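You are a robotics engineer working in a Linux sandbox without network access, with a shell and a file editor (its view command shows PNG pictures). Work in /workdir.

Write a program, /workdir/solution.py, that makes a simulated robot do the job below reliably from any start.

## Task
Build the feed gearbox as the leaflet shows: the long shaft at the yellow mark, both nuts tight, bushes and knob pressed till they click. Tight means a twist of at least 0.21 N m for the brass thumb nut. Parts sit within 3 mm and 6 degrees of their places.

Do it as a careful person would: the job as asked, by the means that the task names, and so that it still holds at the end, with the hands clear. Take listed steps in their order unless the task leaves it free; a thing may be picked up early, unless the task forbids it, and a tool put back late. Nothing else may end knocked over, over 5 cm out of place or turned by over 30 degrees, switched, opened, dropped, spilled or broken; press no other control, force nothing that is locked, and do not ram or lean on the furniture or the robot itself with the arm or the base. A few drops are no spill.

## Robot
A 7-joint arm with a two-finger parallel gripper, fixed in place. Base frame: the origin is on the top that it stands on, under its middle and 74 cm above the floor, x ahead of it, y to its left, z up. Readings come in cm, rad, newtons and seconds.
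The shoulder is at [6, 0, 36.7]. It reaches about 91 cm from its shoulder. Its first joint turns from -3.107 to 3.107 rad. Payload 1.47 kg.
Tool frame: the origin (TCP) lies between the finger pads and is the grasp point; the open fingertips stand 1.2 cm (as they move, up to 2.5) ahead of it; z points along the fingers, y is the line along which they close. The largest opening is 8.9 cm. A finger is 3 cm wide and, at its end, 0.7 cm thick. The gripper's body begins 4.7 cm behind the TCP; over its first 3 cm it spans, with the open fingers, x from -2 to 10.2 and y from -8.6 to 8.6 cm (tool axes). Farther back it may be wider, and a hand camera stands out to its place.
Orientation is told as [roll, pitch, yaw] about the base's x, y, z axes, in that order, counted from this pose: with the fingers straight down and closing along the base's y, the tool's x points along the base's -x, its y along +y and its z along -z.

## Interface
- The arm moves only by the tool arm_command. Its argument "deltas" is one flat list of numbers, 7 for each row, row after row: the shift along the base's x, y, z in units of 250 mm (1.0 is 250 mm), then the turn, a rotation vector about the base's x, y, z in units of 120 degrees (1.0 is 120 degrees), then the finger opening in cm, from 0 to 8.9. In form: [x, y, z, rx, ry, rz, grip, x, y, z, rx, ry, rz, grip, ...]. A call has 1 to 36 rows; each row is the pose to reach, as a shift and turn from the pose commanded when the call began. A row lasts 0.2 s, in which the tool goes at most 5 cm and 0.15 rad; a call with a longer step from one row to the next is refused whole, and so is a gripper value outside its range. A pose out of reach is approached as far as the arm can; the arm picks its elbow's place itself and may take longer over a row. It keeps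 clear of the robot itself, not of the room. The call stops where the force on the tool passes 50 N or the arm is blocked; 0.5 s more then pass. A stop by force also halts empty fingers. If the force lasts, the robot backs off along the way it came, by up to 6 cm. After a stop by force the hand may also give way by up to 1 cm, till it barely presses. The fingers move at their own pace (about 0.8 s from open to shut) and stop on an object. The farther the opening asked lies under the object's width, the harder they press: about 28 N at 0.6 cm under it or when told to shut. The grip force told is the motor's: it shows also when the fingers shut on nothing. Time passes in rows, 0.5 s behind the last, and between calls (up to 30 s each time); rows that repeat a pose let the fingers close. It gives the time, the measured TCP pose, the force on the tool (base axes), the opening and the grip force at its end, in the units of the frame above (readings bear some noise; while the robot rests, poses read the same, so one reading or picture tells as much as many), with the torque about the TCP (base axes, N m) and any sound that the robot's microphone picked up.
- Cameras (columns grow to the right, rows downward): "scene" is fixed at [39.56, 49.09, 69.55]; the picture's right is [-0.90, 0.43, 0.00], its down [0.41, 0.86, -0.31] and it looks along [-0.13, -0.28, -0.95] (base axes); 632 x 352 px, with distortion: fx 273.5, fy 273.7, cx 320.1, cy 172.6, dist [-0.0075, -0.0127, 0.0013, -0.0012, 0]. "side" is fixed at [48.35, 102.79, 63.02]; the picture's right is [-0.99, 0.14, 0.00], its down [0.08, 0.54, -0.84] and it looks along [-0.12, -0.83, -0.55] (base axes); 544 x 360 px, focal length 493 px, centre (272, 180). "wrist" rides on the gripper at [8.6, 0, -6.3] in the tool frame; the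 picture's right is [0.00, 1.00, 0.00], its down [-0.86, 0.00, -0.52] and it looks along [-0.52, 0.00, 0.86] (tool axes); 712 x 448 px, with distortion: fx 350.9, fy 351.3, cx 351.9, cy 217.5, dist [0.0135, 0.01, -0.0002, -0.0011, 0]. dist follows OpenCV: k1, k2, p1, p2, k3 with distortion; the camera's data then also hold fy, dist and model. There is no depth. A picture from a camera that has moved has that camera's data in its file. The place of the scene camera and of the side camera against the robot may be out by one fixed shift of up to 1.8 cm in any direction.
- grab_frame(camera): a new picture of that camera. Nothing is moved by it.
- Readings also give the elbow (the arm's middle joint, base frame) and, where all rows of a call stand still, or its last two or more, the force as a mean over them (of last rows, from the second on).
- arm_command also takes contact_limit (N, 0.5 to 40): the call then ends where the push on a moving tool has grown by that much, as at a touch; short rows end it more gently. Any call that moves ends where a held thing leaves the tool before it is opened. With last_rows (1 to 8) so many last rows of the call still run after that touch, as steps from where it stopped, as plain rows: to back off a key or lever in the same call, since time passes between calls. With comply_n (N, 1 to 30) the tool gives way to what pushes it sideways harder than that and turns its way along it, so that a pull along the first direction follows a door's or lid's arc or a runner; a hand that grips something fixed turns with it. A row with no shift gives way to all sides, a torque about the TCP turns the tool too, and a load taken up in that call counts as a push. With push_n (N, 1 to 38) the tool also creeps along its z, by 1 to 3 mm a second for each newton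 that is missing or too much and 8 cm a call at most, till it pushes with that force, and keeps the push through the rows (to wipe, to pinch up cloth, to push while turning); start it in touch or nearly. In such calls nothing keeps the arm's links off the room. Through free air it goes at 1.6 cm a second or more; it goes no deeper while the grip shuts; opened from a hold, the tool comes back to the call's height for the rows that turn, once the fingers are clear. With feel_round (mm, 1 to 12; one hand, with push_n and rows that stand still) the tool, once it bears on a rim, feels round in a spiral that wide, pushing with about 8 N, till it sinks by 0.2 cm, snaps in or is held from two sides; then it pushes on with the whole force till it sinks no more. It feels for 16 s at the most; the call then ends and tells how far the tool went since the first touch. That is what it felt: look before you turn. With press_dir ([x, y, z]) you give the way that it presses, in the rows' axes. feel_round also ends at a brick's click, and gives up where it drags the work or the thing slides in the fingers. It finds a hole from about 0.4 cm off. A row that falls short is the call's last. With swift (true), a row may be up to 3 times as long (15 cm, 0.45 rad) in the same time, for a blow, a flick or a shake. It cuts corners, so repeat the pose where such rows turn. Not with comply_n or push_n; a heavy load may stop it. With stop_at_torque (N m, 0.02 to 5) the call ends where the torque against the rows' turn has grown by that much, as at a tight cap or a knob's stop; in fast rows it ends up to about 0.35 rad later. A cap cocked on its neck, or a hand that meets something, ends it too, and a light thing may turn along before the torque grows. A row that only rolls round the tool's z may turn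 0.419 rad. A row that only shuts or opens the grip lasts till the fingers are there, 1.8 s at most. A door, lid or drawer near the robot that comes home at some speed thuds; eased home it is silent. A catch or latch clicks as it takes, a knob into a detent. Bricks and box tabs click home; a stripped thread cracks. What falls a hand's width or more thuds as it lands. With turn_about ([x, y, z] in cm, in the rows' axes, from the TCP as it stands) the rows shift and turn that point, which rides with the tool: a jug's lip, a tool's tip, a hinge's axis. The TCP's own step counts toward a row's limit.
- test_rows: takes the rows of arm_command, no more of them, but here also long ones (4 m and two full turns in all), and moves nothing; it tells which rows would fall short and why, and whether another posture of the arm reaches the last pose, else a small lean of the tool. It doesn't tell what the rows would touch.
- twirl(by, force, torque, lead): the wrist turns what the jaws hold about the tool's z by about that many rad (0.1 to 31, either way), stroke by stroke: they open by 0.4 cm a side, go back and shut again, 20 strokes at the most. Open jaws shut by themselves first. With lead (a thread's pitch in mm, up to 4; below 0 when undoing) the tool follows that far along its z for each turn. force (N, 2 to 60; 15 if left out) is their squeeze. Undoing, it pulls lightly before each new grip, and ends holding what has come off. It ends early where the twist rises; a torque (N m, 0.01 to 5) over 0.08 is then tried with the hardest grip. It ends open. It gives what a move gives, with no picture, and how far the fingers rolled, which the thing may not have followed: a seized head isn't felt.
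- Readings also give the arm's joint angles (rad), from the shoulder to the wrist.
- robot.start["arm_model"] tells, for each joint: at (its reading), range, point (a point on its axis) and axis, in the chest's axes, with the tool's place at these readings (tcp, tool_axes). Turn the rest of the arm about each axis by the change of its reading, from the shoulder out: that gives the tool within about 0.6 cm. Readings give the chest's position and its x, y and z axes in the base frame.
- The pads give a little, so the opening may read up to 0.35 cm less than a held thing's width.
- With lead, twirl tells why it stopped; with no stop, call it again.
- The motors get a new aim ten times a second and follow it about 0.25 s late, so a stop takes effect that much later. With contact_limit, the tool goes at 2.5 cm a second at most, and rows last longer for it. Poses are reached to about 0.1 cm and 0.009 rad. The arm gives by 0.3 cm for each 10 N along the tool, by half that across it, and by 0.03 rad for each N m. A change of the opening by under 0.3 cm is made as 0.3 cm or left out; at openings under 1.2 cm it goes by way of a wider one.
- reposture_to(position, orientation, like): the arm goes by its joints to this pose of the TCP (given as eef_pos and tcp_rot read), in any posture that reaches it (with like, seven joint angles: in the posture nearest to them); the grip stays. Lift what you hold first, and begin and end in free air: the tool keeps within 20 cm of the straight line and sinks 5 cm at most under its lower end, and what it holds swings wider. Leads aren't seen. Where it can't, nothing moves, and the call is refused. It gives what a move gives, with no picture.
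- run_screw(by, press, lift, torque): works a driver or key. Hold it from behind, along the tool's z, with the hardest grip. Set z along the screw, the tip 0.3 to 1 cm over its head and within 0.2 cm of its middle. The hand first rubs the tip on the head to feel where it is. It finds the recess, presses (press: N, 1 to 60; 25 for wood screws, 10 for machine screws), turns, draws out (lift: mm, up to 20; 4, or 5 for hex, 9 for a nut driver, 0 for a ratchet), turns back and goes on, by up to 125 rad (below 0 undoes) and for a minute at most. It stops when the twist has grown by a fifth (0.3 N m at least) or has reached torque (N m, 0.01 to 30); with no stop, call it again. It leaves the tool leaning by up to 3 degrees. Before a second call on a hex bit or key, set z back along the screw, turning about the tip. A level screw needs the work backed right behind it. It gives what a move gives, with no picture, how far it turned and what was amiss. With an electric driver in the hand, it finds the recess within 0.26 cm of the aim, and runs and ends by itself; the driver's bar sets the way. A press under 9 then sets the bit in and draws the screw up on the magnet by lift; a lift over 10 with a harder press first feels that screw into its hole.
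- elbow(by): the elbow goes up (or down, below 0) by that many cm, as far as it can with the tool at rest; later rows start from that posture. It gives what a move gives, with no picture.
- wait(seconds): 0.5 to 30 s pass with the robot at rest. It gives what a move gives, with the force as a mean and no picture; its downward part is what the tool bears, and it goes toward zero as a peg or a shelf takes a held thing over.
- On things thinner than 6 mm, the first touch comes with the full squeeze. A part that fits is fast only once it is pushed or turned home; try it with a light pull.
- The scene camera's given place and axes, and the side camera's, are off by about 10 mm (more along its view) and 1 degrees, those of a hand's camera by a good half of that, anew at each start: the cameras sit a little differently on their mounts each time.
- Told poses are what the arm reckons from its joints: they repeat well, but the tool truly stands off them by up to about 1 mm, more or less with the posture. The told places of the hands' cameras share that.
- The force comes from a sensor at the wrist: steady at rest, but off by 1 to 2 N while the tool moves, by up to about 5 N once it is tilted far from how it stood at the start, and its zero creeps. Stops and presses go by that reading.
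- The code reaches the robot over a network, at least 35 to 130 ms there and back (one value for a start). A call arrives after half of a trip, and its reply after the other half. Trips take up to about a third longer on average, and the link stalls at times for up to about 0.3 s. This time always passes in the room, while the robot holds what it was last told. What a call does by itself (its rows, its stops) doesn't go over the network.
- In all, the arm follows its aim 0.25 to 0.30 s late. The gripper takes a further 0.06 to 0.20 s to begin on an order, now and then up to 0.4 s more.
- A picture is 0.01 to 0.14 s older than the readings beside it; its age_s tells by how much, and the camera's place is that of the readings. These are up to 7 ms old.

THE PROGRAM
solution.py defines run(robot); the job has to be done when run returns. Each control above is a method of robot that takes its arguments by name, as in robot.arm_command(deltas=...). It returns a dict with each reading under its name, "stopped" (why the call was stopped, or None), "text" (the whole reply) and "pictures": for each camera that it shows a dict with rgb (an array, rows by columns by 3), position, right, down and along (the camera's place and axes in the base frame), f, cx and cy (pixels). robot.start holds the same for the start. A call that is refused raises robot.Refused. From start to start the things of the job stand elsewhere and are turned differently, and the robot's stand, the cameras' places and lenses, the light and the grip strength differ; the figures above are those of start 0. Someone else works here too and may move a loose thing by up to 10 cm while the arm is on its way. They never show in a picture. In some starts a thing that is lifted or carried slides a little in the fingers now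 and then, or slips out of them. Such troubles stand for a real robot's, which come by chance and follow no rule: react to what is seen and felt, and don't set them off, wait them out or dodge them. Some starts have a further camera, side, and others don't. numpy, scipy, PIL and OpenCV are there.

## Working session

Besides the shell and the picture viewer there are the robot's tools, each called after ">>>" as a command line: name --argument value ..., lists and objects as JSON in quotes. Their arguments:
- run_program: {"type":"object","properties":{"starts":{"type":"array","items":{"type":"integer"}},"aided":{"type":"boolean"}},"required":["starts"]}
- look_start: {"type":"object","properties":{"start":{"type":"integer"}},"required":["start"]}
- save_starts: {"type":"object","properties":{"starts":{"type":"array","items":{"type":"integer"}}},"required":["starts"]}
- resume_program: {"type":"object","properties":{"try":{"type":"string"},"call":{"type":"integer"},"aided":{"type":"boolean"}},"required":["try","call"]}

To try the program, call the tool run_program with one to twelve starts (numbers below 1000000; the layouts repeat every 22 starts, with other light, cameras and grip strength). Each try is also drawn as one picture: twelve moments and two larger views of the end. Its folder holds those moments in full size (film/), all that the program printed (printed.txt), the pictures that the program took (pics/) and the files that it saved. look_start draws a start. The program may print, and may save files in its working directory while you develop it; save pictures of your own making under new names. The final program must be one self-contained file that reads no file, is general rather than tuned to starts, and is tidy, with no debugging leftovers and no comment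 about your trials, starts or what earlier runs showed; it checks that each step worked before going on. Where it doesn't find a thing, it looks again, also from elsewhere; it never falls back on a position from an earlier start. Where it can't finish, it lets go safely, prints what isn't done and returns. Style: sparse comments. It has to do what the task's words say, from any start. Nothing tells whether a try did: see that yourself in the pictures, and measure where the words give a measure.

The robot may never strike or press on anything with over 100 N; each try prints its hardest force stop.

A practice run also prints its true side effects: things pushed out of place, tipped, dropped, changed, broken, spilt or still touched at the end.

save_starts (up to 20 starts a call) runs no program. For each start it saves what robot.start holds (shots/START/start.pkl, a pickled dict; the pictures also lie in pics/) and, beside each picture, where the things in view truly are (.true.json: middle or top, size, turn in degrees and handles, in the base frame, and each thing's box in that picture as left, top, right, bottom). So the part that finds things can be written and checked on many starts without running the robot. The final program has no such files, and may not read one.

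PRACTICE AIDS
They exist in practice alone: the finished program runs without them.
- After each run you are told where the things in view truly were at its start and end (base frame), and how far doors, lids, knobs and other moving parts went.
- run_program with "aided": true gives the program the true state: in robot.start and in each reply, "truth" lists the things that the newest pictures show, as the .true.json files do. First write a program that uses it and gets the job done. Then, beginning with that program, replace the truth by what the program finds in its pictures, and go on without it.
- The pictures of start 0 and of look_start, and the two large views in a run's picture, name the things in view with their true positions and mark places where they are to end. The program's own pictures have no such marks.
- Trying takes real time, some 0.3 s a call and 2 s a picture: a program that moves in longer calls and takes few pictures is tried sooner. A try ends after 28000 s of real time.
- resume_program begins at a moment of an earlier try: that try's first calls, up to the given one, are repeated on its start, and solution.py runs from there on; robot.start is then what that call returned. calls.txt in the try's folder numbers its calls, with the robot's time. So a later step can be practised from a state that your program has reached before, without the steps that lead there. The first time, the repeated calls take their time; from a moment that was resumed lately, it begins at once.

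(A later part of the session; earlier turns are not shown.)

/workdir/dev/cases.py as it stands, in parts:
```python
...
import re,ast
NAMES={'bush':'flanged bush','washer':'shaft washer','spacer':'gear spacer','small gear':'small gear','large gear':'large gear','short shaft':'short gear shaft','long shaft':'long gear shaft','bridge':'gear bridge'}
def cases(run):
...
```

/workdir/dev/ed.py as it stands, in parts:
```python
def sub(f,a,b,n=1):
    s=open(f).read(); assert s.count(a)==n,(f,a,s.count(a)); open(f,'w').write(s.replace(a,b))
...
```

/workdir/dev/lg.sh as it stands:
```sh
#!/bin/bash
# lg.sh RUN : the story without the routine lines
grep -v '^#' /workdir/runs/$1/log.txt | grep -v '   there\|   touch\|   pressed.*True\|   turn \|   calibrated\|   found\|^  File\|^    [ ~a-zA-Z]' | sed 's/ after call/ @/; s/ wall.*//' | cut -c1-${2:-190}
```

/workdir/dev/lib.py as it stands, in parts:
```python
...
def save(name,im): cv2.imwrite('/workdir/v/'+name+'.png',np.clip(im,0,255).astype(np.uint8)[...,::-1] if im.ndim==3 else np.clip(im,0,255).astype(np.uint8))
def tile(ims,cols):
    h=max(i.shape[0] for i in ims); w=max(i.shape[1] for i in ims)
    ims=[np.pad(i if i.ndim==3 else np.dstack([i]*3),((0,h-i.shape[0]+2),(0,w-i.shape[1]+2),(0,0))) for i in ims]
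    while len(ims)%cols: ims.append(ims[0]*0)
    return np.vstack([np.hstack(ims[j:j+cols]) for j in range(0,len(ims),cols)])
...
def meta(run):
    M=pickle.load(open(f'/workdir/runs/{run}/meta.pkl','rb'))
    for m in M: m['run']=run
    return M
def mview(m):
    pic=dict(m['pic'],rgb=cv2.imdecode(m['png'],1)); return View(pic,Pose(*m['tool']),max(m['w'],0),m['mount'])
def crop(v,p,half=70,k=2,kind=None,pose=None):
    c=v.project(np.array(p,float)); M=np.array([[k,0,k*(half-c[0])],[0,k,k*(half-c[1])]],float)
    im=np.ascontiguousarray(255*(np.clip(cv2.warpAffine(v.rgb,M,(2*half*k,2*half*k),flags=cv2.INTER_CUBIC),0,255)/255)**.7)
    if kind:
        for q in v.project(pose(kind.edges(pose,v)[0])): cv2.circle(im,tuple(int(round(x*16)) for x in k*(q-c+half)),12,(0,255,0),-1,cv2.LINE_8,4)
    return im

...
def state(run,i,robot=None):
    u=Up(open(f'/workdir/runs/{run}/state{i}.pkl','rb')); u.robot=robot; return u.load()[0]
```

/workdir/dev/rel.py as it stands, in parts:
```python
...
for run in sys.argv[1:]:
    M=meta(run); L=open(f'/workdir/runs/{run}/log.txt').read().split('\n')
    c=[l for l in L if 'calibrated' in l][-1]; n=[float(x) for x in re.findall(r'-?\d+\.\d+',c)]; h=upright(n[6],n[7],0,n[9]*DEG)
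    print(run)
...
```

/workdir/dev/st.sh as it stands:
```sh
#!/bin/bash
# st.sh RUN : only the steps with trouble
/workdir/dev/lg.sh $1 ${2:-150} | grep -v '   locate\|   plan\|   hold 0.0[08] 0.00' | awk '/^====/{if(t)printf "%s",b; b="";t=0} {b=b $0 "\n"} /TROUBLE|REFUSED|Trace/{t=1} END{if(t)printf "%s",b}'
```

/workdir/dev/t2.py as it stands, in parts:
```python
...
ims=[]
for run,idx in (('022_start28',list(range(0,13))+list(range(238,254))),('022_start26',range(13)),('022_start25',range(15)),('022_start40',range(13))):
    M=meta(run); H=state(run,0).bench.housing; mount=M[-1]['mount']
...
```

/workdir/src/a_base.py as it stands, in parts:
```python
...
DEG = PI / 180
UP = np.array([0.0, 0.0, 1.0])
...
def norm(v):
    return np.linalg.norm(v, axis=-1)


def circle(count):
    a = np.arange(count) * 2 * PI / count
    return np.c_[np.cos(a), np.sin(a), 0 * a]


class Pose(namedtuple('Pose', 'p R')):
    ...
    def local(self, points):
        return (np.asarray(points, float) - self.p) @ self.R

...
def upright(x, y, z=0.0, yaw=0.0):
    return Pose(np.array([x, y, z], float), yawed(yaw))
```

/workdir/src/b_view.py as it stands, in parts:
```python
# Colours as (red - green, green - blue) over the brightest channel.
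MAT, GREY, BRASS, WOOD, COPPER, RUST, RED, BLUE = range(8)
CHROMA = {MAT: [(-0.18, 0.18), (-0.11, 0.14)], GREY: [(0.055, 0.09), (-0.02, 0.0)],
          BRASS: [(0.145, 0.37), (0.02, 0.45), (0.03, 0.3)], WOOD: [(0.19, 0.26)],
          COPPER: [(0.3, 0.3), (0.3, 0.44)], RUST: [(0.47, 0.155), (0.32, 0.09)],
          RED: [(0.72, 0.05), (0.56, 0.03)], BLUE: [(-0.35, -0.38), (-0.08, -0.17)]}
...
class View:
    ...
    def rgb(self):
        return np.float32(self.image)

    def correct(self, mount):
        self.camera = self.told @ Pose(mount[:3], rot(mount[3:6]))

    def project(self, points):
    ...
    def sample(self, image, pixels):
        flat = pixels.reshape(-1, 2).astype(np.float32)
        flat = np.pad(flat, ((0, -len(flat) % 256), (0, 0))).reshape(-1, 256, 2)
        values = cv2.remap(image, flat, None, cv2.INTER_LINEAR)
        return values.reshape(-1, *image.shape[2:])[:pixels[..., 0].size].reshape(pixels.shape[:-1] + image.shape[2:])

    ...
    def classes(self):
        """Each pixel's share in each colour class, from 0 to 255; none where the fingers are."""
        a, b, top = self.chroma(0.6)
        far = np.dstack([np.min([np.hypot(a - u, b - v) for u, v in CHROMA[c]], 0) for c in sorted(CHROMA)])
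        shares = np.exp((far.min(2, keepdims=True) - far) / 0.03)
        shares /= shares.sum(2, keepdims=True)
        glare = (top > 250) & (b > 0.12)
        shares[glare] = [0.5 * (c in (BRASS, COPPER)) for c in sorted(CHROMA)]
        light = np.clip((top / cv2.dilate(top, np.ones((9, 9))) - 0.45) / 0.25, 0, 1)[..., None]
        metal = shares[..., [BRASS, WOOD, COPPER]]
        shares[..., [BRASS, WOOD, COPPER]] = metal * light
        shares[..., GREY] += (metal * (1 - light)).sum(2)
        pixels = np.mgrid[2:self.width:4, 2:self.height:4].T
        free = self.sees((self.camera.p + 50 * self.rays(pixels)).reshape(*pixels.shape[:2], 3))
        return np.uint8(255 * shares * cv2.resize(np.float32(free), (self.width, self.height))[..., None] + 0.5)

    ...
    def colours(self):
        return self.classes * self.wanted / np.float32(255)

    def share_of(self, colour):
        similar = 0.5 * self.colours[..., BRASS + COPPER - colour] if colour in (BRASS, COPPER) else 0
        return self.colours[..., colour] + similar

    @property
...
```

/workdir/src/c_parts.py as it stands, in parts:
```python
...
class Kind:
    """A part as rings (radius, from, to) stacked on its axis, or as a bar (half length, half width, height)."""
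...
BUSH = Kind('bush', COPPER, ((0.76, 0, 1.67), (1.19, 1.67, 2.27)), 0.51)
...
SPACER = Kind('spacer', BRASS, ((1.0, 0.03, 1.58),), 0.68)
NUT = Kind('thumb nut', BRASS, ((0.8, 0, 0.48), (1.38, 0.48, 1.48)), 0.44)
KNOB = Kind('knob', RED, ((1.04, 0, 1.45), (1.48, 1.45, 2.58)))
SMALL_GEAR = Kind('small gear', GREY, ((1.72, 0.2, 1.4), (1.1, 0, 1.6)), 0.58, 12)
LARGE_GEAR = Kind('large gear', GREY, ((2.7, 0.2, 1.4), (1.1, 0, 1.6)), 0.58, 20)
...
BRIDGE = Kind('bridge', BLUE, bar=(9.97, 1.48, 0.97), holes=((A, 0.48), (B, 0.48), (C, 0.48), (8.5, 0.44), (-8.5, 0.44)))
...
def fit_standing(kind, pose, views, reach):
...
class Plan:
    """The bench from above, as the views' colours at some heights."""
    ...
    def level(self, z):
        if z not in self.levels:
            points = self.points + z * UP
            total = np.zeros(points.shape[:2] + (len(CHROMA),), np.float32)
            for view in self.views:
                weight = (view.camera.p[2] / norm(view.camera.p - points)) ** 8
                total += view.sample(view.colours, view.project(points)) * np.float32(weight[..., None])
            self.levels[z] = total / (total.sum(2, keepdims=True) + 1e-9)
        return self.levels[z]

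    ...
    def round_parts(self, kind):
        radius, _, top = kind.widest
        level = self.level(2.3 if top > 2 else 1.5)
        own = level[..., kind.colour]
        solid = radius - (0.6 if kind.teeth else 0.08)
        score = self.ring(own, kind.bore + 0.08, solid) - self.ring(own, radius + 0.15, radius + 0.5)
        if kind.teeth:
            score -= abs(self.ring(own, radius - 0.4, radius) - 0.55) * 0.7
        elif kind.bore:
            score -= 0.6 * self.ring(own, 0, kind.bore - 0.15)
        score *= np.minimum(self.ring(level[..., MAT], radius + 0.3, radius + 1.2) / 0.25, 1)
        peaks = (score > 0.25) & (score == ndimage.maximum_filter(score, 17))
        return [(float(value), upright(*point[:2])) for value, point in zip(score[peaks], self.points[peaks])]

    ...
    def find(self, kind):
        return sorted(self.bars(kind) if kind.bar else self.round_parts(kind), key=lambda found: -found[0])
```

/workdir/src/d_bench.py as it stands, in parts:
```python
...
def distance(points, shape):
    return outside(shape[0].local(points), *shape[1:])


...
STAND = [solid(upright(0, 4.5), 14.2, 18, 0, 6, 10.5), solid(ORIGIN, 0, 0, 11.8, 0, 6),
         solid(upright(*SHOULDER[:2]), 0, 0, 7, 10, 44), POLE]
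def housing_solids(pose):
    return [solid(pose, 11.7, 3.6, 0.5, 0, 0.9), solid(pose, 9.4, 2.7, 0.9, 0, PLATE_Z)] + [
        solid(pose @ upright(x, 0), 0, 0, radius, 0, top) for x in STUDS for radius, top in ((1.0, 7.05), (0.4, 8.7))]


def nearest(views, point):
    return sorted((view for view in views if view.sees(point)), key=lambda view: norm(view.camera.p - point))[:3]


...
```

```bash
cd /workdir && sed -n '/==== step 10/,$p' runs/023_start54/log.txt | grep -E "look|identify|stray|spots|TROUBLE" | awk '/look/{printf "%s ", $3; next} {print}' | cut -c1-200 | head -24; echo; sed -n '/==== step 10/,$p' runs/023_start56/log.txt | grep -E "look|identify|stray|spots|TROUBLE|locate|plan|Trace|Error" | awk '/look/{printf "%s ", $3; next} {print}' | cut -c1-200 | head -40; tail -5 runs/023_start56/log.txt | cut -c1-250
```

```text
121 122    TROUBLE the small gear slipped out of the fingers
123 124 125 126 127 128 129 130    spots [[18.6, -7.9, 2.8], [23.4, -7.7, 2.8], [28.2, -7.7, 2.8]] ['small gear']
131 132 133 134    identify [18.62, -7.88, 2.8] [('small gear', 0.61)]
135 136 137 138    identify [20.04, -10.61, 1.72] [('small gear', 0.67)]
139 140 141 142    identify [17.86, -11.94, 1.71] [('small gear', 0.72)]
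   stray small gear [60.52, 24.82, 1.62] 75.91 0.00
143 144    TROUBLE the small gear lies where the fingers cannot get at it
145 146 147 148 149 150 151 152    spots [[18.6, -7.9, 2.8], [23.4, -7.7, 2.8], [28.2, -7.7, 2.8]] ['small gear']
153 154 155 156    identify [18.62, -7.88, 2.8] [('small gear', 0.56)]
157 158 159 160    identify [20.03, -10.61, 1.72] [('small gear', 0.6)]
161 162 163 164    identify [23.44, -7.69, 2.8] [('small gear', 0.5)]
165 166 167 168    identify [17.26, -12.07, 1.81] [('small gear', 0.56)]
169 170 171 172    identify [28.21, -7.75, 2.8] [('small gear', 0.48)]
173 174 175 176    identify [26.36, -11.88, 1.97] [('small gear', 0.49)]
   stray small gear [62.99, 28.85, 2.64] 90.00 0.94
177 178    TROUBLE the fingers missed the small gear
179 180 181 182 183 184 185 186    spots [[18.6, -7.9, 2.8], [23.5, -7.7, 2.8], [28.2, -7.7, 2.8]] ['small gear']
187 188 189 190    identify [18.62, -7.88, 2.8] [('small gear', 0.59)]
191 192 193 194    identify [19.67, -10.6, 1.72] [('small gear', 0.64)]
195 196 197 198    identify [20.2, -12.1, 1.8] [('small gear', 0.74)]
   stray small gear [62.06, 26.33, 1.62] 76.26 0.00
199 200    TROUBLE the small gear lies where the fingers cannot get at it
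201 202 203 204 205 206 207 208    spots [[18.7, -7.8, 2.8], [23.4, -7.7, 2.8], [28.2, -7.7, 2.8]] ['small gear']
209 210 211 212    identify [18.66, -7.8, 2.8] [('small gear', 0.64)]

459 460 461 462 463 464 465 466    spots [[28.4, -7.9, 2.8], [-2.8, -1.3, 3.2], [4.0, -2.1, 3.2], [18.9, -7.9, 2.8]] ['small gear']
467 468 469 470    identify [28.37, -7.87, 2.8] [('small gear', 0.0)]
471 472 473 474    identify [-2.75, -1.34, 3.2] [('small gear', 0.31)]
475 476 477 478    identify [-0.0, 17.0, 1.05] [('small gear', 0.0)]
479 480 481 482    identify [3.29, 1.65, 5.46] [('small gear', 0.06)]
483 484 485 486    identify [16.12, 16.72, 0.79] [('small gear', 0.0)]
487 488 489 490    identify [17.0, 8.0, 0.89] [('small gear', 0.0)]
491 492 493 494    identify [-4.06, 19.33, 0.79] [('small gear', 0.16)]
495 496 497 498    identify [-3.37, -6.45, 0.0] [('small gear', 0.2)]
499 500 501 502    identify [33.44, 7.6, 1.14] [('small gear', 0.0)]
503 504 505 506    identify [25.48, 12.37, 1.14] [('small gear', 0.0)]
507 508 509 510    identify [3.98, -2.06, 3.2] [('small gear', 0.02)]
511 512 513 514    identify [18.87, -7.87, 2.8] [('small gear', 0.49)]
515 516 517 518    identify [20.97, -10.52, 2.87] [('small gear', 0.33)]
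519 520 521 522 523 524 525 526    spots [[28.4, -7.9, 2.8], [8.7, -0.1, 8.3], [-6.3, 3.8, 1.9], [-20.0, -23.2, 0.6], [-20.3, -26.1, 0.6], [-20.9, -28.6, 0.6]] ['small gear']
527 528 529 530    identify [28.37, -7.87, 2.8] [('small gear', 0.0)]
531 532 533 534    identify [8.68, -0.06, 8.33] [('small gear', 0.13)]
535 536 537 538    identify [-0.0, 17.0, 1.05] [('small gear', 0.0)]
539 540 541 542    identify [3.29, 1.65, 5.46] [('small gear', 0.06)]
543 544 545 546    identify [16.12, 16.72, 0.79] [('small gear', 0.0)]
547 548 549 550    identify [17.0, 8.0, 0.89] [('small gear', 0.0)]
551 552 553 554    identify [-1.34, -1.41, 5.49] [('small gear', 0.34)]
555 556 557 558    identify [-4.06, 19.33, 0.79] [('small gear', 0.16)]
559 560 561 562    identify [-3.37, -6.45, 0.0] [('small gear', 0.16)]
563 564 565 566    identify [-3.12, -0.86, 6.05] [('small gear', 0.31)]
567 568 569 570    identify [33.44, 7.6, 1.14] [('small gear', 0.0)]
571 572 573 574    identify [25.48, 12.37, 1.14] [('small gear', 0.0)]
575 576 577 578    identify [-6.28, 3.84, 1.86] [('small gear', 0.0)]
579 580 581 582    identify [-19.99, -23.19, 0.6] [('small gear', 0.31)]
583 584 585 586 587 588 589 590    spots [[28.2, -8.1, 2.8], [6.2, 2.8, 3.2], [23.6, -7.9, 2.8], [8.9, -0.4, 6.9], [18.8, -7.9, 2.8], [-15.0, 9.8, 0.8], [-20.1, -23.3, 0.6], [-26.7, -30.9, 0.6]] ['sma
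591 592 593 594    identify [28.2, -8.09, 2.8] [('small gear', 0.0)]
595 596 597 598    identify [6.25, 2.82, 3.2] [('small gear', 0.07)]
599 600 601 602    identify [-0.0, 17.0, 1.05] [('small gear', 0.0)]
603 604 605 606    identify [3.29, 1.65, 5.46] [('small gear', 0.07)]
607 608 609 610    identify [16.12, 16.72, 0.79] [('small gear', 0.0)]
611 612 613 614    identify [17.0, 8.0, 0.89] [('small gear', 0.0)]
615 616 617 618    identify [-1.34, -1.41, 5.49] [('small gear', 0.3)]
619 620 621 622    identify [-4.06, 19.33, 0.79] [('small gear', 0.16)]
623 624 625 626    identify [-3.37, -6.45, 0.0] [('small gear', 0.19)]
627 628 629 630    identify [-3.12, -0.86, 6.05] [('small gear', 0.3)]
#2626 arm_  t4874 p[67.04, -19.56, 17.94] yaw24.3 F[1.6, 0.6, 0.5] Tz-0.03 w0.8 q 
#2627 arm_  t4875 p[67.04, -19.56, 17.91] yaw24.2 F[1.9, 0.6, 0.2] Tz-0.03 w0.8 q 
#2628 repo  t4878 p[46.11, -7.16, 28.51] yaw169.9 F[1.6, 0.6, 0.6] Tz-0.1 w0.8 q-0.2 -0.4 -0.0 2.8 -0.0 0.3 0.0 
#2629 arm_  t4879 p[46.14, -7.16, 28.46] yaw169.9 F[1.6, 0.1, 0.8] Tz-0.06 w0.8 q 
#2630 look 711
```

```bash
cd /workdir && dev/st.sh 023_start57 | cut -c1-170 | tail -42; cat dev/show.py dev/idt.py
```

```text
REFUSED reposture_to it found no way there; nothing moved
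REFUSED reposture_to it found no way there; nothing moved
REFUSED reposture_to it found no way there; nothing moved
REFUSED reposture_to it found no way there; nothing moved
   TROUBLE there is no room to put the small gear down
REFUSED reposture_to it found no way there; nothing moved
REFUSED reposture_to it found no way there; nothing moved
REFUSED reposture_to it found no way there; nothing moved
REFUSED reposture_to it found no way there; nothing moved
REFUSED reposture_to it found no way there; nothing moved
   TROUBLE there is no room to put the small gear down
REFUSED reposture_to it found no way there; nothing moved
REFUSED reposture_to it found no way there; nothing moved
REFUSED reposture_to it found no way there; nothing moved
REFUSED reposture_to it found no way there; nothing moved
REFUSED reposture_to it found no way there; nothing moved
   TROUBLE there is no room to put the small gear down
REFUSED reposture_to it found no way there; nothing moved
REFUSED reposture_to it found no way there; nothing moved
REFUSED reposture_to it found no way there; nothing moved
REFUSED reposture_to it found no way there; nothing moved
REFUSED reposture_to it found no way there; nothing moved
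   TROUBLE there is no room to put the small gear down
REFUSED reposture_to it found no way there; nothing moved
REFUSED reposture_to it found no way there; nothing moved
REFUSED reposture_to it found no way there; nothing moved
REFUSED reposture_to it found no way there; nothing moved
REFUSED reposture_to it found no way there; nothing moved
   TROUBLE there is no room to put the small gear down
REFUSED reposture_to it found no way there; nothing moved
REFUSED reposture_to it found no way there; nothing moved
REFUSED reposture_to it found no way there; nothing moved
REFUSED reposture_to it found no way there; nothing moved
REFUSED reposture_to it found no way there; nothing moved
   TROUBLE there is no room to put the small gear down
Traceback (most recent call last):
<run_path>.Trouble: the small gear could not be fitted
REFUSED reposture_to it found no way there; nothing moved
REFUSED reposture_to it found no way there; nothing moved
REFUSED reposture_to it found no way there; nothing moved
REFUSED reposture_to it found no way there; nothing moved
REFUSED reposture_to it found no way there; nothing moved
exec(open('/workdir/dev/lib.py').read())
M=meta(sys.argv[1]); k=float(sys.argv[2]); ims=[]
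for i in map(int,sys.argv[3:]):
    im=np.ascontiguousarray(255*(mview(M[i]).rgb/255)**.7); im=cv2.resize(im,None,fx=k,fy=k,interpolation=cv2.INTER_AREA); cv2.putText(im,str(i),(2,16),0,.6,(255,255,0),2); ims.append(im)
save('show',tile(ims,2 if k>.7 else 3))
exec(open('/workdir/dev/cases.py').read().split("if __name__")[0])
C=pickle.load(open('/workdir/dev/cases.pkl','rb'))
def one(i):
    c=C[i]; t0=time.time(); bench=case_bench(c); kind=KINDS[c['kind']]; V=[mview(m) for m in c['views']]; spot=c['spot']
    score,part=bench.identify(spot,[kind],V); t=c['true']; pose=part and part.pose
    err=f"err {norm(pose(kind.middle)-t['centre']):.1f} tilt {math.degrees(math.acos(np.clip(pose.R[2,2],-1,1))):.0f}/{t['tilt']} far {c['far']:.1f}" if t and pose else f"MISS far {c['far']:.1f}" if t else 'none'
    return f"{i} {c['kind']} {c['old']}>{score:.2f} {err} {time.time()-t0:.0f}s"
if __name__=='__main__':
    import multiprocessing as mp
    cv2.setNumThreads(1)
    with mp.Pool(2) as P:
        for l in P.imap(one,[int(x) for x in sys.argv[1:]] or range(len(C))): print(l,end=' | ',flush=True)
```

```bash
cd /workdir && n=$(grep -n "REFUSED" runs/023_start57/log.txt | head -1 | cut -d: -f1); sed -n "$((n-22)),$((n+2))p" runs/023_start57/log.txt | cut -c1-230; grep -c REFUSED runs/02[0-3]*/log.txt | grep -v ":0"; echo; grep -n "==== step" runs/023_start56/log.txt | tail -2;  sed -n '/==== step 10/,$p' runs/023_start56/log.txt | head -5 | cut -c1-200; sed -n '/==== step 9/,/==== step 10/p' runs/023_start56/log.txt | grep -v "^#" | grep -E "there|spots|identify|stray|TROUBLE|shove" | cut -c1-160
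```

```text
#447 repo  t758 p[35.45, 20.17, 14.29] yaw139.5 F[0.2, -0.4, -0.2] Tz-0.02 w0.0 q0.7 0.0 -0.1 2.7 0.0 0.5 1.3 
#448 arm_  t759 p[35.44, 20.18, 14.27] yaw139.6 F[0.3, -0.4, -0.2] Tz-0.02 w0.0 q 
#449 look 81
   identify [-4.9, 4.99, 0.8] [('small gear', 0.73)]
   stray small gear [32.99, 21.49, 1.26] 53.54 0.00
#450 repo  t774 p[31.34, 18.58, 15.14] yaw-110.7 F[0.6, -0.4, -0.3] Tz0.02 w0.0 q0.7 -0.2 0.0 2.9 1.6 0.3 -2.1 
#451 arm_  t775 p[31.35, 18.59, 15.14] yaw-110.7 F[0.6, -0.7, -0.3] Tz0.02 w0.0 q 
#452 look 82
   locate small gear [0.03, 0.015, 0.0] 0.00 0.51
   plan 8.65
   grasp small gear [32.11, 22.63, 3.83] -50.91 0.00 4.47 0.76 3.37
#453 repo  t782 p[32.11, 22.62, 16.31] yaw-50.9 F[0.4, -0.6, -0.6] Tz-0.01 w0.0 q0.6 -0.1 0.1 2.7 0.0 0.5 -1.5 
#454 arm_  t784 p[32.12, 22.61, 16.3] yaw-51.0 F[0.2, -0.4, -0.2] Tz-0.02 w4.49 q 
#455 arm_ {'contact_limit': 6} t788 p[32.09, 22.61, 7.18] yaw-51.0 F[0.1, -0.4, -0.2] Tz-0.01 w4.49 q 
#456 arm_  t789 p[32.07, 22.6, 7.16] yaw-51.0 F[0.0, -0.4, 0.0] Tz-0.01 w4.49 q 
#457 look 83
   locate small gear [-0.056, 0.045, 0.0] -0.70 0.63
#458 arm_  t791 p[32.06, 22.65, 7.15] yaw-51.5 F[0.4, -0.3, -0.2] Tz-0.02 w4.49 q 
#459 arm_ {'contact_limit': 4} t793 p[32.09, 22.65, 3.81] yaw-51.5 F[0.4, -0.3, -0.2] Tz-0.02 w4.49 q 
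#460 arm_  t795 p[32.08, 22.64, 3.81] yaw-51.5 F[0.4, -0.4, -0.2] Tz-0.01 w3.37 q 
#461 arm_ {'contact_limit': 14} t798 p[32.02, 22.68, 7.14] yaw-51.5 F[0.4, -0.3, -1.0] Tz-0.02 w3.37 q 
#462 arm_  t799 p[32.08, 22.66, 16.37] yaw-51.5 F[0.3, -0.2, -0.8] Tz-0.02 w3.37 q 
REFUSED reposture_to it found no way there; nothing moved
REFUSED reposture_to it found no way there; nothing moved
REFUSED reposture_to it found no way there; nothing moved
runs/020_start31/log.txt:1
runs/021_start29/log.txt:1
runs/022_start25/log.txt:1
runs/022_start28/log.txt:4
runs/023_start52/log.txt:3
runs/023_start54/log.txt:1
runs/023_start56/log.txt:1
runs/023_start57/log.txt:80
runs/023_start59/log.txt:13

1605:==== step 9 spacer after call 1332 wall 21:10:59
2173:==== step 10 small gear after call 1830 wall 21:34:21
==== step 10 small gear after call 1830 wall 21:34:21
#1831 arm_  t3481 p[53.14, -7.64, 15.01] yaw164.9 F[0.6, 0.1, 0.0] Tz-0.03 w0.0 q 
#1832 repo  t3485 p[27.07, 1.0, 32.5] yaw-41.3 F[0.8, 0.9, -0.1] Tz0.07 w0.0 q-0.2 -0.5 -0.0 2.5 0.2 1.6 -2.7 
#1833 arm_  t3486 p[27.04, 1.02, 32.5] yaw-41.3 F[0.5, 1.1, -0.1] Tz0.06 w0.0 q 
#1834 look 459
   TROUBLE the spacer slipped out of the fingers
   there knob 0.76
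   there bridge 0.77
   there thumb nut 0.82
   there thumb nut 0.81
   there large gear 0.35
   spots [[28.4, -7.9, 2.8], [18.9, -7.9, 2.8]] ['small gear', 'spacer']
   identify [28.37, -7.87, 2.8] [('small gear', 0.0), ('spacer', 0.0)]
   identify [18.87, -7.87, 2.8] [('small gear', 0.46), ('spacer', 0.0)]
   identify [21.27, -10.54, 2.85] [('small gear', 0.21), ('spacer', 0.49)]
   identify [19.01, -13.19, 2.33] [('small gear', 0.39), ('spacer', 0.65)]
   identify [3.17, 0.42, 5.69] [('small gear', 0.08), ('spacer', 1.3)]
   stray spacer [51.15, -6.4, 4.67] 0.00 4.70
   identify [16.12, 16.72, 0.79] [('small gear', 0.0)]
   identify [17.0, 8.0, 0.89] [('small gear', 0.0)]
   identify [-0.0, 17.0, 0.98] [('small gear', 0.0)]
   identify [-1.34, -1.41, 5.49] [('small gear', 0.27)]
   identify [-4.06, 19.33, 0.79] [('small gear', 0.16)]
   identify [-3.37, -6.45, 0.0] [('small gear', 0.21)]
   identify [-3.12, -0.86, 6.05] [('small gear', 0.32)]
   identify [33.44, 7.6, 1.14] [('small gear', 0.0)]
   identify [25.48, 12.37, 1.14] [('small gear', 0.0)]
   shove [-1.0, 2.0, 8.3] [8.3, 3.5, 8.3]
   TROUBLE the spacer had to be pushed clear
   there knob 0.76
   there bridge 0.78
   there thumb nut 0.81
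   there thumb nut 0.82
   there large gear 0.35
   spots [[28.4, -7.9, 2.8], [3.0, 2.9, 2.9], [18.9, -7.9, 2.8]] ['small gear', 'spacer']
   identify [28.37, -7.87, 2.8] [('small gear', 0.0), ('spacer', 0.0)]
   identify [3.02, 2.86, 2.91] [('small gear', 0.0), ('spacer', 1.14)]
   stray spacer [52.5, -3.95, 3.58] 90.00 2.60
   identify [3.17, 0.42, 5.69] [('small gear', 0.0)]
   identify [16.12, 16.72, 0.79] [('small gear', 0.0)]
   identify [17.0, 8.0, 0.89] [('small gear', 0.0)]
   identify [-0.0, 17.0, 0.98] [('small gear', 0.0)]
   identify [-1.34, -1.41, 5.49] [('small gear', 0.3)]
   identify [-4.06, 19.33, 0.79] [('small gear', 0.15)]
   identify [-3.37, -6.45, 0.0] [('small gear', 0.18)]
   identify [-3.12, -0.86, 6.05] [('small gear', 0.27)]
   identify [33.44, 7.6, 1.14] [('small gear', 0.0)]
   identify [25.48, 12.37, 1.14] [('small gear', 0.0)]
   identify [18.87, -7.87, 2.8] [('small gear', 0.52)]
   identify [20.76, -10.51, 3.07] [('small gear', 0.32)]
   identify [-0.0, 17.0, 1.05] [('spacer', 1.38)]
   stray spacer [49.35, 9.37, -0.03] 0.00 0.00
```

```bash
cd /workdir && python dev/show.py 023_start54 0.6 139 140 141 142 131 132 && cp v/show.png v/s1.png && python dev/show.py 023_start56 0.6 471 472 473 474 479 480 && python -c "
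import cv2,numpy as np
cv2.imwrite('v/show.png',np.vstack([cv2.imread('v/s1.png'),cv2.imread('v/show.png')]))"
```

```text
(no output)
```

View /workdir/v/show.png

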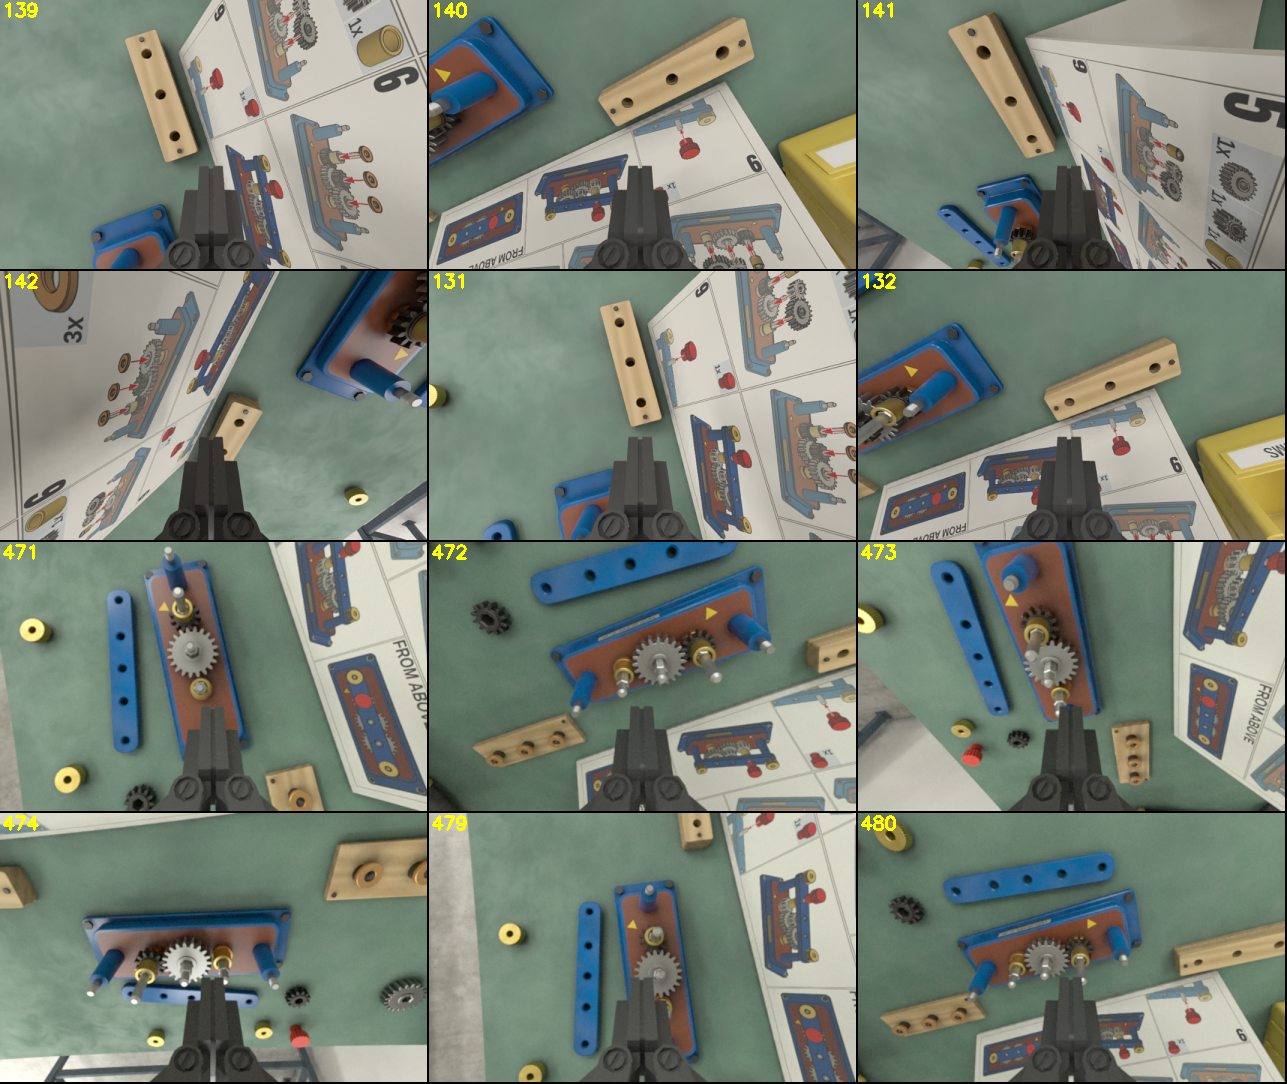

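```bash
cd /workdir && grep -v "^#" runs/023_start56/log.txt | grep -E "found|surveyed|there small|locate small|stray small|==== step (0|6|7)" | cut -c1-700 | head; cat > /tmp/t.py <<'E'
exec(open('/workdir/dev/lib.py').read())
M=meta('023_start56'); J=state('023_start56',10); b=J.bench
for t in {(t['name'],tuple(t['centre'])) for m in M[:12]+M[459:467] for t in m['truth'] if 'small' in t['name']}: print(t,b.housing.local(t[1]).round(1))
for V in (J.first_views,[mview(m) for m in M[459:467]]):
    plan=Plan(V,b.housing@upright(3,0),45,30)
    for c,p in plan.find(SMALL_GEAR)[:8]:
        p,e=fit_standing(SMALL_GEAR,p,nearest(V,p.p),.32); print(round(c,2),round(e,2),round(c*e/.6,2),b.housing.local(p.p).round(1))
    print()
v=mview(M[472]); g=b.housing(-13.3,6,1)
for i in (459,460,472,473):
    v=mview(M[i]); 
E
python /tmp/t.py
```

```text
   surveyed 8 0
   surveyed 8 1
   surveyed 8 0
   found [('knob', [-16.3, 17.9]), ('bridge', [0.6, 8.9]), ('spacer', [16.3, 16.6]), ('thumb nut', [-10.5, 17.0]), ('thumb nut', [7.4, 18.2]), ('spacer', [-3.9, 19.3]), ('large gear', [-19.0, 1.8]), ('bush', [15.0, 4.2]), ('large gear', [-30.3, 9.9]), ('bush', [25.7, 12.3]), ('bush', [33.6, 7.6]), ('small gear', [21.2, -1.6]), ('washer', [-29.5, -7.9]), ('washer', [-24.0, -7.9]), ('washer', [-18.5, -8.0]), ('long shaft', [23.6, -8.1]), ('short shaft', [18.8, -8.0]), ('short shaft', [28.4, -8.1])] missing ['small gear']
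==== step 0 bush after call 91 wall 20:12:45
   there small gear 0.36
   there small gear 0.38
   there small gear 0.37
   there small gear 0.37
   there small gear 0.38
('small gear', (70.0, -9.1, 0.8)) [20.9 -1.4  0.8]
('small gear', (52.9, -7.6, 4.1)) [3.8 0.1 4.1]
('small gear', (33.8, 2.2, 0.8)) [-15.3   9.8   0.8]
0.6 0.24 0.24 [47.5  5.5  0. ]
0.58 0.37 0.35 [21.2 -1.6  0. ]
0.52 0.33 0.29 [-15.1   9.7   0. ]
0.46 0.23 0.18 [ 21.5 -13.    0. ]
0.45 0.27 0.2 [-19.9   1.2   0. ]
0.42 0.26 0.18 [-18.7 -15.7   0. ]
0.42 0.25 0.17 [-12.5 -15.3   0. ]
0.42 0.22 0.15 [-29.2   8.7   0. ]

0.6 0.24 0.24 [47.5  4.9  0. ]
0.51 0.33 0.29 [-15.1   9.6   0. ]
0.48 0.22 0.18 [ 21.5 -12.9   0. ]
0.43 0.23 0.17 [-12.9 -15.3   0. ]
0.42 0.22 0.15 [-29.2   8.8   0. ]
0.42 0.24 0.17 [-18.8 -15.9   0. ]
0.41 0.22 0.15 [ -3.1 -14.6   0. ]
0.39 0.19 0.12 [-31.5  10.2   0. ]
```

```bash
cd /workdir && cat > /tmp/t.py <<'E'
exec(open('/workdir/dev/lib.py').read())
ims=[]
for run in ['023_start52','023_start54','023_start55','023_start56','023_start57','023_start59','022_start23','022_start25','022_start26','022_start28','022_start40','022_start41']:
    M=meta(run); row=[]
    tags=[m for m in M if m['tag'] in('inspect','near') and m['kind']=='small gear'][:2]
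    P=Pose(*tags[0]['pose']); 
    vs=[mview(m) for m in M[1:9]]; vs=nearest(vs,P.p)[:2]+[mview(m) for m in tags]
    for v in vs:
        d=norm(v.camera.p-P.p); half=int(3.2*v.focal[0]/d)
        im=crop(v,P(0,0,1),half,2); im=cv2.resize(im,(100,100),interpolation=cv2.INTER_AREA)
        own=np.median(v.sample(v.rgb.mean(2),v.project(P(circle(30)*1.2+1.5*UP)))); mat=np.median(v.sample(v.rgb.mean(2),v.project(P(circle(30)*3))))
        cv2.putText(im,f'{own:.0f}/{mat:.0f}',(2,12),0,.4,(255,255,0),1); ims.append(im)
    del M
save('show',tile(ims,12))
E
python /tmp/t.py
```

```text
(no output)
```

View /workdir/v/show.png

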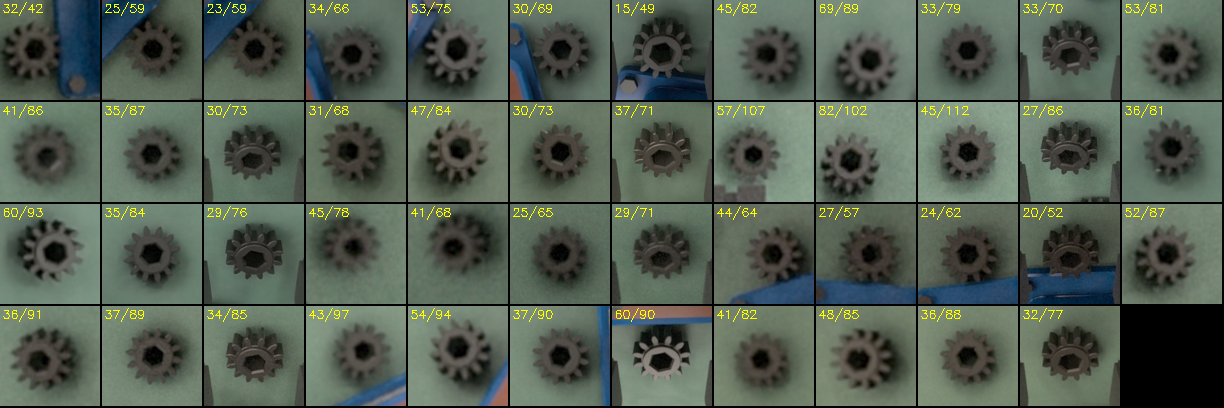

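```bash
cd /workdir && python - <<'E'
import glob,re,collections,numpy as np
ok=collections.defaultdict(list); bad=collections.defaultdict(list); th=collections.defaultdict(list)
for f in sorted(glob.glob('runs/01[2-9]_*/log.txt')+glob.glob('runs/02*/log.txt')):
    L=[l.strip() for l in open(f) if not l.startswith('#')]; stray=False
    for i,l in enumerate(L[:-1]):
        if l.startswith('===='): stray=False
        if l.startswith(('stray','parked')): stray=True
        if l.startswith('locate'):
            k=l[7:l.index('[')-1]; s=float(l.split()[-1])
            if 'not where' in L[i+1]: bad[k].append((s,f[5:16]))
            else: ok[k+('*' if stray else '')].append(s)
        if l.startswith('there'): th[' '.join(l.split()[1:-1])].append(float(l.split()[-1]))
for k in sorted(ok): print(k,len(ok[k]),np.percentile(ok[k],[0,3,10,50]).round(2),sorted(s for s,_ in bad.get(k,[])))
for k in th: print('there',k,len(th[k]),sorted(x for x in th[k] if x<.4)[:40:1][:14])
E
grep -h "found" runs/01[2-9]_*/log.txt runs/02*/log.txt | grep -v "missing \[\]" | wc -l;  grep -c "surveyed" runs/02*/log.txt | grep -v ":1$"
```

```text
bridge 48 [0.65 0.69 0.71 0.75] []
bridge* 4 [0.7  0.7  0.71 0.74] []
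bush 206 [0.43 0.56 0.62 0.77] [0.04, 0.04, 0.05, 0.05, 0.06, 0.06, 0.06, 0.06, 0.1, 0.11, 0.14]
bush* 174 [0.25 0.47 0.53 0.64] []
knob 45 [0.5  0.55 0.58 0.63] [0.05]
knob* 34 [0.54 0.56 0.57 0.64] []
large gear 93 [0.44 0.47 0.49 0.63] []
large gear* 24 [0.46 0.48 0.52 0.64] []
long shaft* 16 [0.37 0.39 0.42 0.46] []
shaft rack 164 [0.65 0.67 0.68 0.78] []
shaft rack* 2 [0.74 0.74 0.75 0.8 ] []
short shaft 1 [0.45 0.45 0.45 0.45] []
short shaft* 70 [0.29 0.31 0.36 0.4 ] []
small gear 97 [0.35 0.38 0.42 0.48] [0.09, 0.1, 0.11, 0.11, 0.26]
small gear* 39 [0.29 0.41 0.42 0.49] []
spacer 100 [0.44 0.65 0.67 0.78] [0.05, 0.07, 0.07, 0.15]
spacer* 35 [0.46 0.53 0.59 0.73] []
thumb nut 78 [0.65 0.66 0.67 0.73] []
thumb nut* 23 [0.29 0.29 0.37 0.55] []
washer 110 [0.53 0.54 0.58 0.63] []
washer* 25 [0.29 0.43 0.49 0.64] []
there large gear 201 [0.25, 0.28, 0.33, 0.35, 0.35, 0.35, 0.35, 0.36, 0.36, 0.36, 0.36, 0.36, 0.39]
there thumb nut 279 []
there spacer 187 []
there bridge 137 []
there knob 158 []
there small gear 176 [0.05, 0.3, 0.35, 0.35, 0.35, 0.35, 0.35, 0.35, 0.35, 0.35, 0.35, 0.36, 0.36, 0.37]
there long shaft 1 []
there bush 49 []
130
runs/021_start29/log.txt:2
runs/022_start28/log.txt:3
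runs/023_start52/log.txt:4
runs/023_start56/log.txt:6
```

```bash
cd /workdir && cat dev/ed.py; cat > /tmp/e.py <<'E'
exec(open('/workdir/dev/ed.py').read())
sub(a,"MAT, GREY, BRASS, WOOD, COPPER, RUST, RED, BLUE = range(8)","MAT, GREY, BRASS, WOOD, COPPER, RUST, RED, BLUE, DARK = range(9)")
sub(a,"# Colours as (red - green, green - blue) over the brightest channel.","# Colours as (red - green, green - blue) over the brightest channel. DARK is grey that is darker than the mat.")
sub(b,"""        shares[..., GREY] += (metal * (1 - light)).sum(2)
""","""        grey = shares[..., GREY] + (metal * (1 - light)).sum(2)
        mat = (top * shares[..., MAT]).sum() / (shares[..., MAT].sum() + 1) + 1
        shares[..., GREY] = grey * np.clip((top / mat - 0.85) / 0.3, 0, 1)
        shares = np.dstack([shares, grey - shares[..., GREY]])
""")
sub(b,"""    def share_of(self, colour):
        similar = 0.5 * self.colours[..., BRASS + COPPER - colour] if colour in (BRASS, COPPER) else 0
        return self.colours[..., colour] + similar
""","""    def share_of(self, colour):
        other, weight = {BRASS: (COPPER, 0.5), COPPER: (BRASS, 0.5), GREY: (DARK, 1)}.get(colour, (colour, 0))
        return self.colours[..., colour] + weight * self.colours[..., other]
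""")
sub(c,"SMALL_GEAR = Kind('small gear', GREY,","SMALL_GEAR = Kind('small gear', DARK,")
sub(c,"total = np.zeros(points.shape[:2] + (len(CHROMA),), np.float32)","total = np.zeros(points.shape[:2] + (DARK + 1,), np.float32)")
sub(c,"        own = level[..., kind.colour]\n","        own = level[..., kind.colour] + level[..., DARK] * (kind.colour == GREY)\n")
E
python /tmp/e.py
cat > dev/stock.py <<'E'
exec(open('/workdir/dev/lib.py').read())
import re,multiprocessing as mp
NAMES={'flanged bush':BUSH,'gear spacer':SPACER,'small gear':SMALL_GEAR,'large gear':LARGE_GEAR,'gear bridge':BRIDGE}
def one(run):
    try:
        M=meta(run); L=open(f'/workdir/runs/{run}/log.txt').read()
        c=[l for l in L.split('\n') if 'calibrated' in l][-1]
    except Exception: return ''
    n=[float(x) for x in re.findall(r'-?\d+\.\d+',c)]; h=upright(n[6],n[7],0,n[9]*DEG)
    k=len(re.findall(r'look \d+',L[:L.index('surveyed')]))
    V=[mview(m) for m in M[:k]]
    for v in V: v.correct(M[k+5]['mount'])
    del M
    plan=Plan(V,h@upright(3,0),45,30); out=run[:3]+'_'+run[9:]
    for kind,cnt in ((SMALL_GEAR,2),(LARGE_GEAR,2),(BUSH,3),(SPACER,2),(NUT,2),(KNOB,1)):
        if kind.name.split()[0] not in sys.argv[1] and sys.argv[1]!='all': continue
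        S=[]
        for col,p in plan.find(kind)[:6]:
            p,e=fit_standing(kind,p,nearest(V,p.p),.32)
            if min(distance(p(0,0,.5),s) for s in STAND+housing_solids(h))>.5: S.append((col*e/(.6 if kind.teeth else 1),col,e,h.local(p.p)))
        S.sort(key=lambda s:-s[0])
        out+=f' | {kind.name[:5]} '+f'{S[cnt-1][0]:.2f}({S[cnt-1][1]:.2f},{S[cnt-1][2]:.2f})'+(f' x{S[cnt][0]:.2f}' if len(S)>cnt else '')
    return out
if __name__=='__main__':
    cv2.setNumThreads(1)
    with mp.Pool(2) as P:
        for l in P.imap(one,sys.argv[2:]):
            if l: print(l,flush=True)
E
time python dev/stock.py all $(cd runs; ls -d 023_* 022_* 021_start29 021_start36 020_*)
```

```text
def sub(f,a,b,n=1):
    s=open(f).read(); assert s.count(a)==n,(f,a,s.count(a)); open(f,'w').write(s.replace(a,b))
def between(f,a,b,new):
    s=open(f).read(); i=s.index(a); j=s.index(b,i) if b else len(s); open(f,'w').write(s[:i]+new+s[j:])
a,b,c,d,e,f,g=['/workdir/src/'+n+'.py' for n in 'a_base b_view c_parts d_bench e_arm f_hand g_job'.split()]
020_31 | small 0.43(0.73,0.35) x0.19 | large 0.67(0.98,0.41) x0.21 | bush 0.47(0.62,0.76) | space 0.56(0.77,0.74) | thumb 0.59(0.77,0.77) x0.31 | knob 0.70(0.97,0.72)
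020_35 | small 0.60(0.74,0.49) x0.24 | large 0.92(0.92,0.59) x0.19 | bush 0.51(0.64,0.80) | space 0.63(0.83,0.75) | thumb 0.53(0.71,0.74) x0.23 | knob 0.69(0.92,0.75)
021_29 | small 0.51(0.76,0.40) x0.21 | large 0.77(0.81,0.57) x0.19 | bush 0.48(0.61,0.78) | space 0.67(0.87,0.77) | thumb 0.66(0.82,0.81) x0.25 | knob 0.73(0.97,0.75)
021_36 | small 0.57(0.72,0.48) x0.22 | large 0.79(0.85,0.56) x0.18 | bush 0.47(0.58,0.80) | space 0.65(0.84,0.77) | thumb 0.67(0.80,0.84) x0.20 | knob 0.70(0.93,0.76)
022_23 | small 0.51(0.63,0.48) x0.22 | large 0.76(0.79,0.58) x0.20 | bush 0.47(0.59,0.79) | space 0.62(0.89,0.70) | thumb 0.73(0.88,0.83) x0.23 | knob 0.70(0.94,0.74)
022_25 | small 0.43(0.69,0.37) x0.22 | large 0.71(0.97,0.44) x0.18 | bush 0.50(0.68,0.74) | space 0.55(0.78,0.71) | thumb 0.64(0.82,0.78) x0.33 | knob 0.69(0.97,0.71)
022_26 | small 0.61(0.89,0.41) x0.22 | large 0.72(0.83,0.52) x0.18 | bush 0.67(0.88,0.76) x0.22 | space 0.54(0.69,0.78) | thumb 0.36(0.49,0.74) x0.20 | knob 0.74(0.98,0.76)
022_28 | small 0.60(0.84,0.43) x0.22 | large 0.82(0.97,0.50) x0.20 | bush 0.58(0.72,0.81) | space 0.66(0.87,0.76) | thumb 0.51(0.62,0.83) x0.25 | knob 0.54(0.81,0.67)
022_40 | small 0.57(0.79,0.43) x0.22 | large 0.93(0.95,0.59) x0.18 | bush 0.54(0.69,0.78) | space 0.67(0.83,0.80) | thumb 0.45(0.65,0.69) x0.28 | knob 0.72(0.94,0.76)
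022_41 | small 0.58(0.82,0.43) x0.22 | large 0.55(0.65,0.51) x0.18 | bush 0.64(0.83,0.78) x0.18 | space 0.52(0.72,0.72) | thumb 0.44(0.54,0.82) x0.24 | knob 0.72(0.97,0.74)
023_52 | small 0.55(0.81,0.41) x0.22 | large 0.81(0.89,0.54) x0.21 | bush 0.63(0.82,0.77) | space 0.65(0.87,0.75) | thumb 0.60(0.74,0.81) x0.28 | knob 0.68(0.93,0.73)
023_54 | small 0.54(0.73,0.44) x0.22 | large 0.83(0.92,0.54) x0.20 | bush 0.50(0.63,0.78) | space 0.70(0.87,0.80) | thumb 0.65(0.77,0.84) x0.20 | knob 0.74(0.97,0.76)
023_55 | small 0.56(0.79,0.43) x0.22 | large 0.80(0.98,0.49) x0.19 | bush 0.38(0.48,0.79) | space 0.60(0.82,0.73) | thumb 0.63(0.77,0.82) x0.31 | knob 0.71(0.95,0.75)
023_56 | small 0.29(0.52,0.33) x0.24 | large 0.44(0.72,0.37) x0.14 | bush 0.41(0.54,0.76) | space 0.63(0.85,0.74) | thumb 0.64(0.79,0.81) x0.31 | knob 0.74(0.97,0.76)
023_57 | small 0.65(0.81,0.48) x0.25 | large 0.86(0.84,0.61) x0.18 | bush 0.61(0.78,0.77) | space 0.60(0.79,0.76) | thumb 0.43(0.59,0.72) x0.22 | knob 0.71(0.94,0.75)
023_59 | small 0.54(0.74,0.44) x0.24 | large 0.78(0.91,0.51) x0.18 | bush 0.52(0.65,0.80) | space 0.68(0.88,0.77) | thumb 0.66(0.78,0.85) x0.25 | knob 0.70(0.92,0.76)Traceback (most recent call last):
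  File "/tmp/e.py", line 2, in <module>
    sub(a,"MAT, GREY, BRASS, WOOD, COPPER, RUST, RED, BLUE = range(8)","MAT, GREY, BRASS, WOOD, COPPER, RUST, RED, BLUE, DARK = range(9)")
    ~~~^^^^^^^^^^^^^^^^^^^^^^^^^^^^^^^^^^^^^^^^^^^^^^^^^^^^^^^^^^^^^^^^^^^^^^^^^^^^^^^^^^^^^^^^^^^^^^^^^^^^^^^^^^^^^^^^^^^^^^^^^^^^^^^^^^^
  File "<string>", line 2, in sub
AssertionError: ('/workdir/src/a_base.py', 'MAT, GREY, BRASS, WOOD, COPPER, RUST, RED, BLUE = range(8)', 0)

real	1m41.906s
user	2m34.881s
sys	0m34.632s
```

```bash
cd /workdir && sed -i 's/^sub(a,/sub(b,/' /tmp/e.py && python /tmp/e.py && time python dev/stock.py small,large $(cd runs; ls -d 023_* 022_* 021_start29 021_start36 020_*)
```

```text
020_31 | small 0.43(0.73,0.35) x0.15 | large 0.67(0.98,0.41) x0.21
020_35 | small 0.60(0.74,0.49) x0.18 | large 0.92(0.92,0.59) x0.19
021_29 | small 0.51(0.76,0.40) x0.17 | large 0.77(0.81,0.57) x0.19
021_36 | small 0.56(0.71,0.48) x0.19 | large 0.79(0.85,0.56) x0.18
022_23 | small 0.51(0.63,0.48) x0.17 | large 0.76(0.79,0.58) x0.20
022_25 | small 0.43(0.69,0.37) x0.12 | large 0.71(0.97,0.44) x0.18
022_26 | small 0.61(0.89,0.41) x0.11 | large 0.72(0.83,0.52) x0.18
022_28 | small 0.59(0.83,0.43) x0.15 | large 0.82(0.97,0.50) x0.20
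022_40 | small 0.55(0.76,0.43) x0.15 | large 0.93(0.95,0.59) x0.18
022_41 | small 0.58(0.82,0.43) x0.06 | large 0.55(0.66,0.51) x0.18
023_52 | small 0.55(0.80,0.41) x0.13 | large 0.81(0.89,0.54) x0.21
023_54 | small 0.54(0.73,0.44) x0.16 | large 0.83(0.92,0.54) x0.20
023_55 | small 0.56(0.79,0.43) x0.15 | large 0.80(0.98,0.49) x0.19
023_56 | small 0.29(0.52,0.33) x0.11 | large 0.44(0.72,0.37) x0.14
023_57 | small 0.65(0.81,0.48) x0.09 | large 0.86(0.84,0.61) x0.18
023_59 | small 0.54(0.75,0.44) x0.19 | large 0.78(0.91,0.51) x0.18
real	1m10.961s
user	1m44.507s
sys	0m29.854s
```

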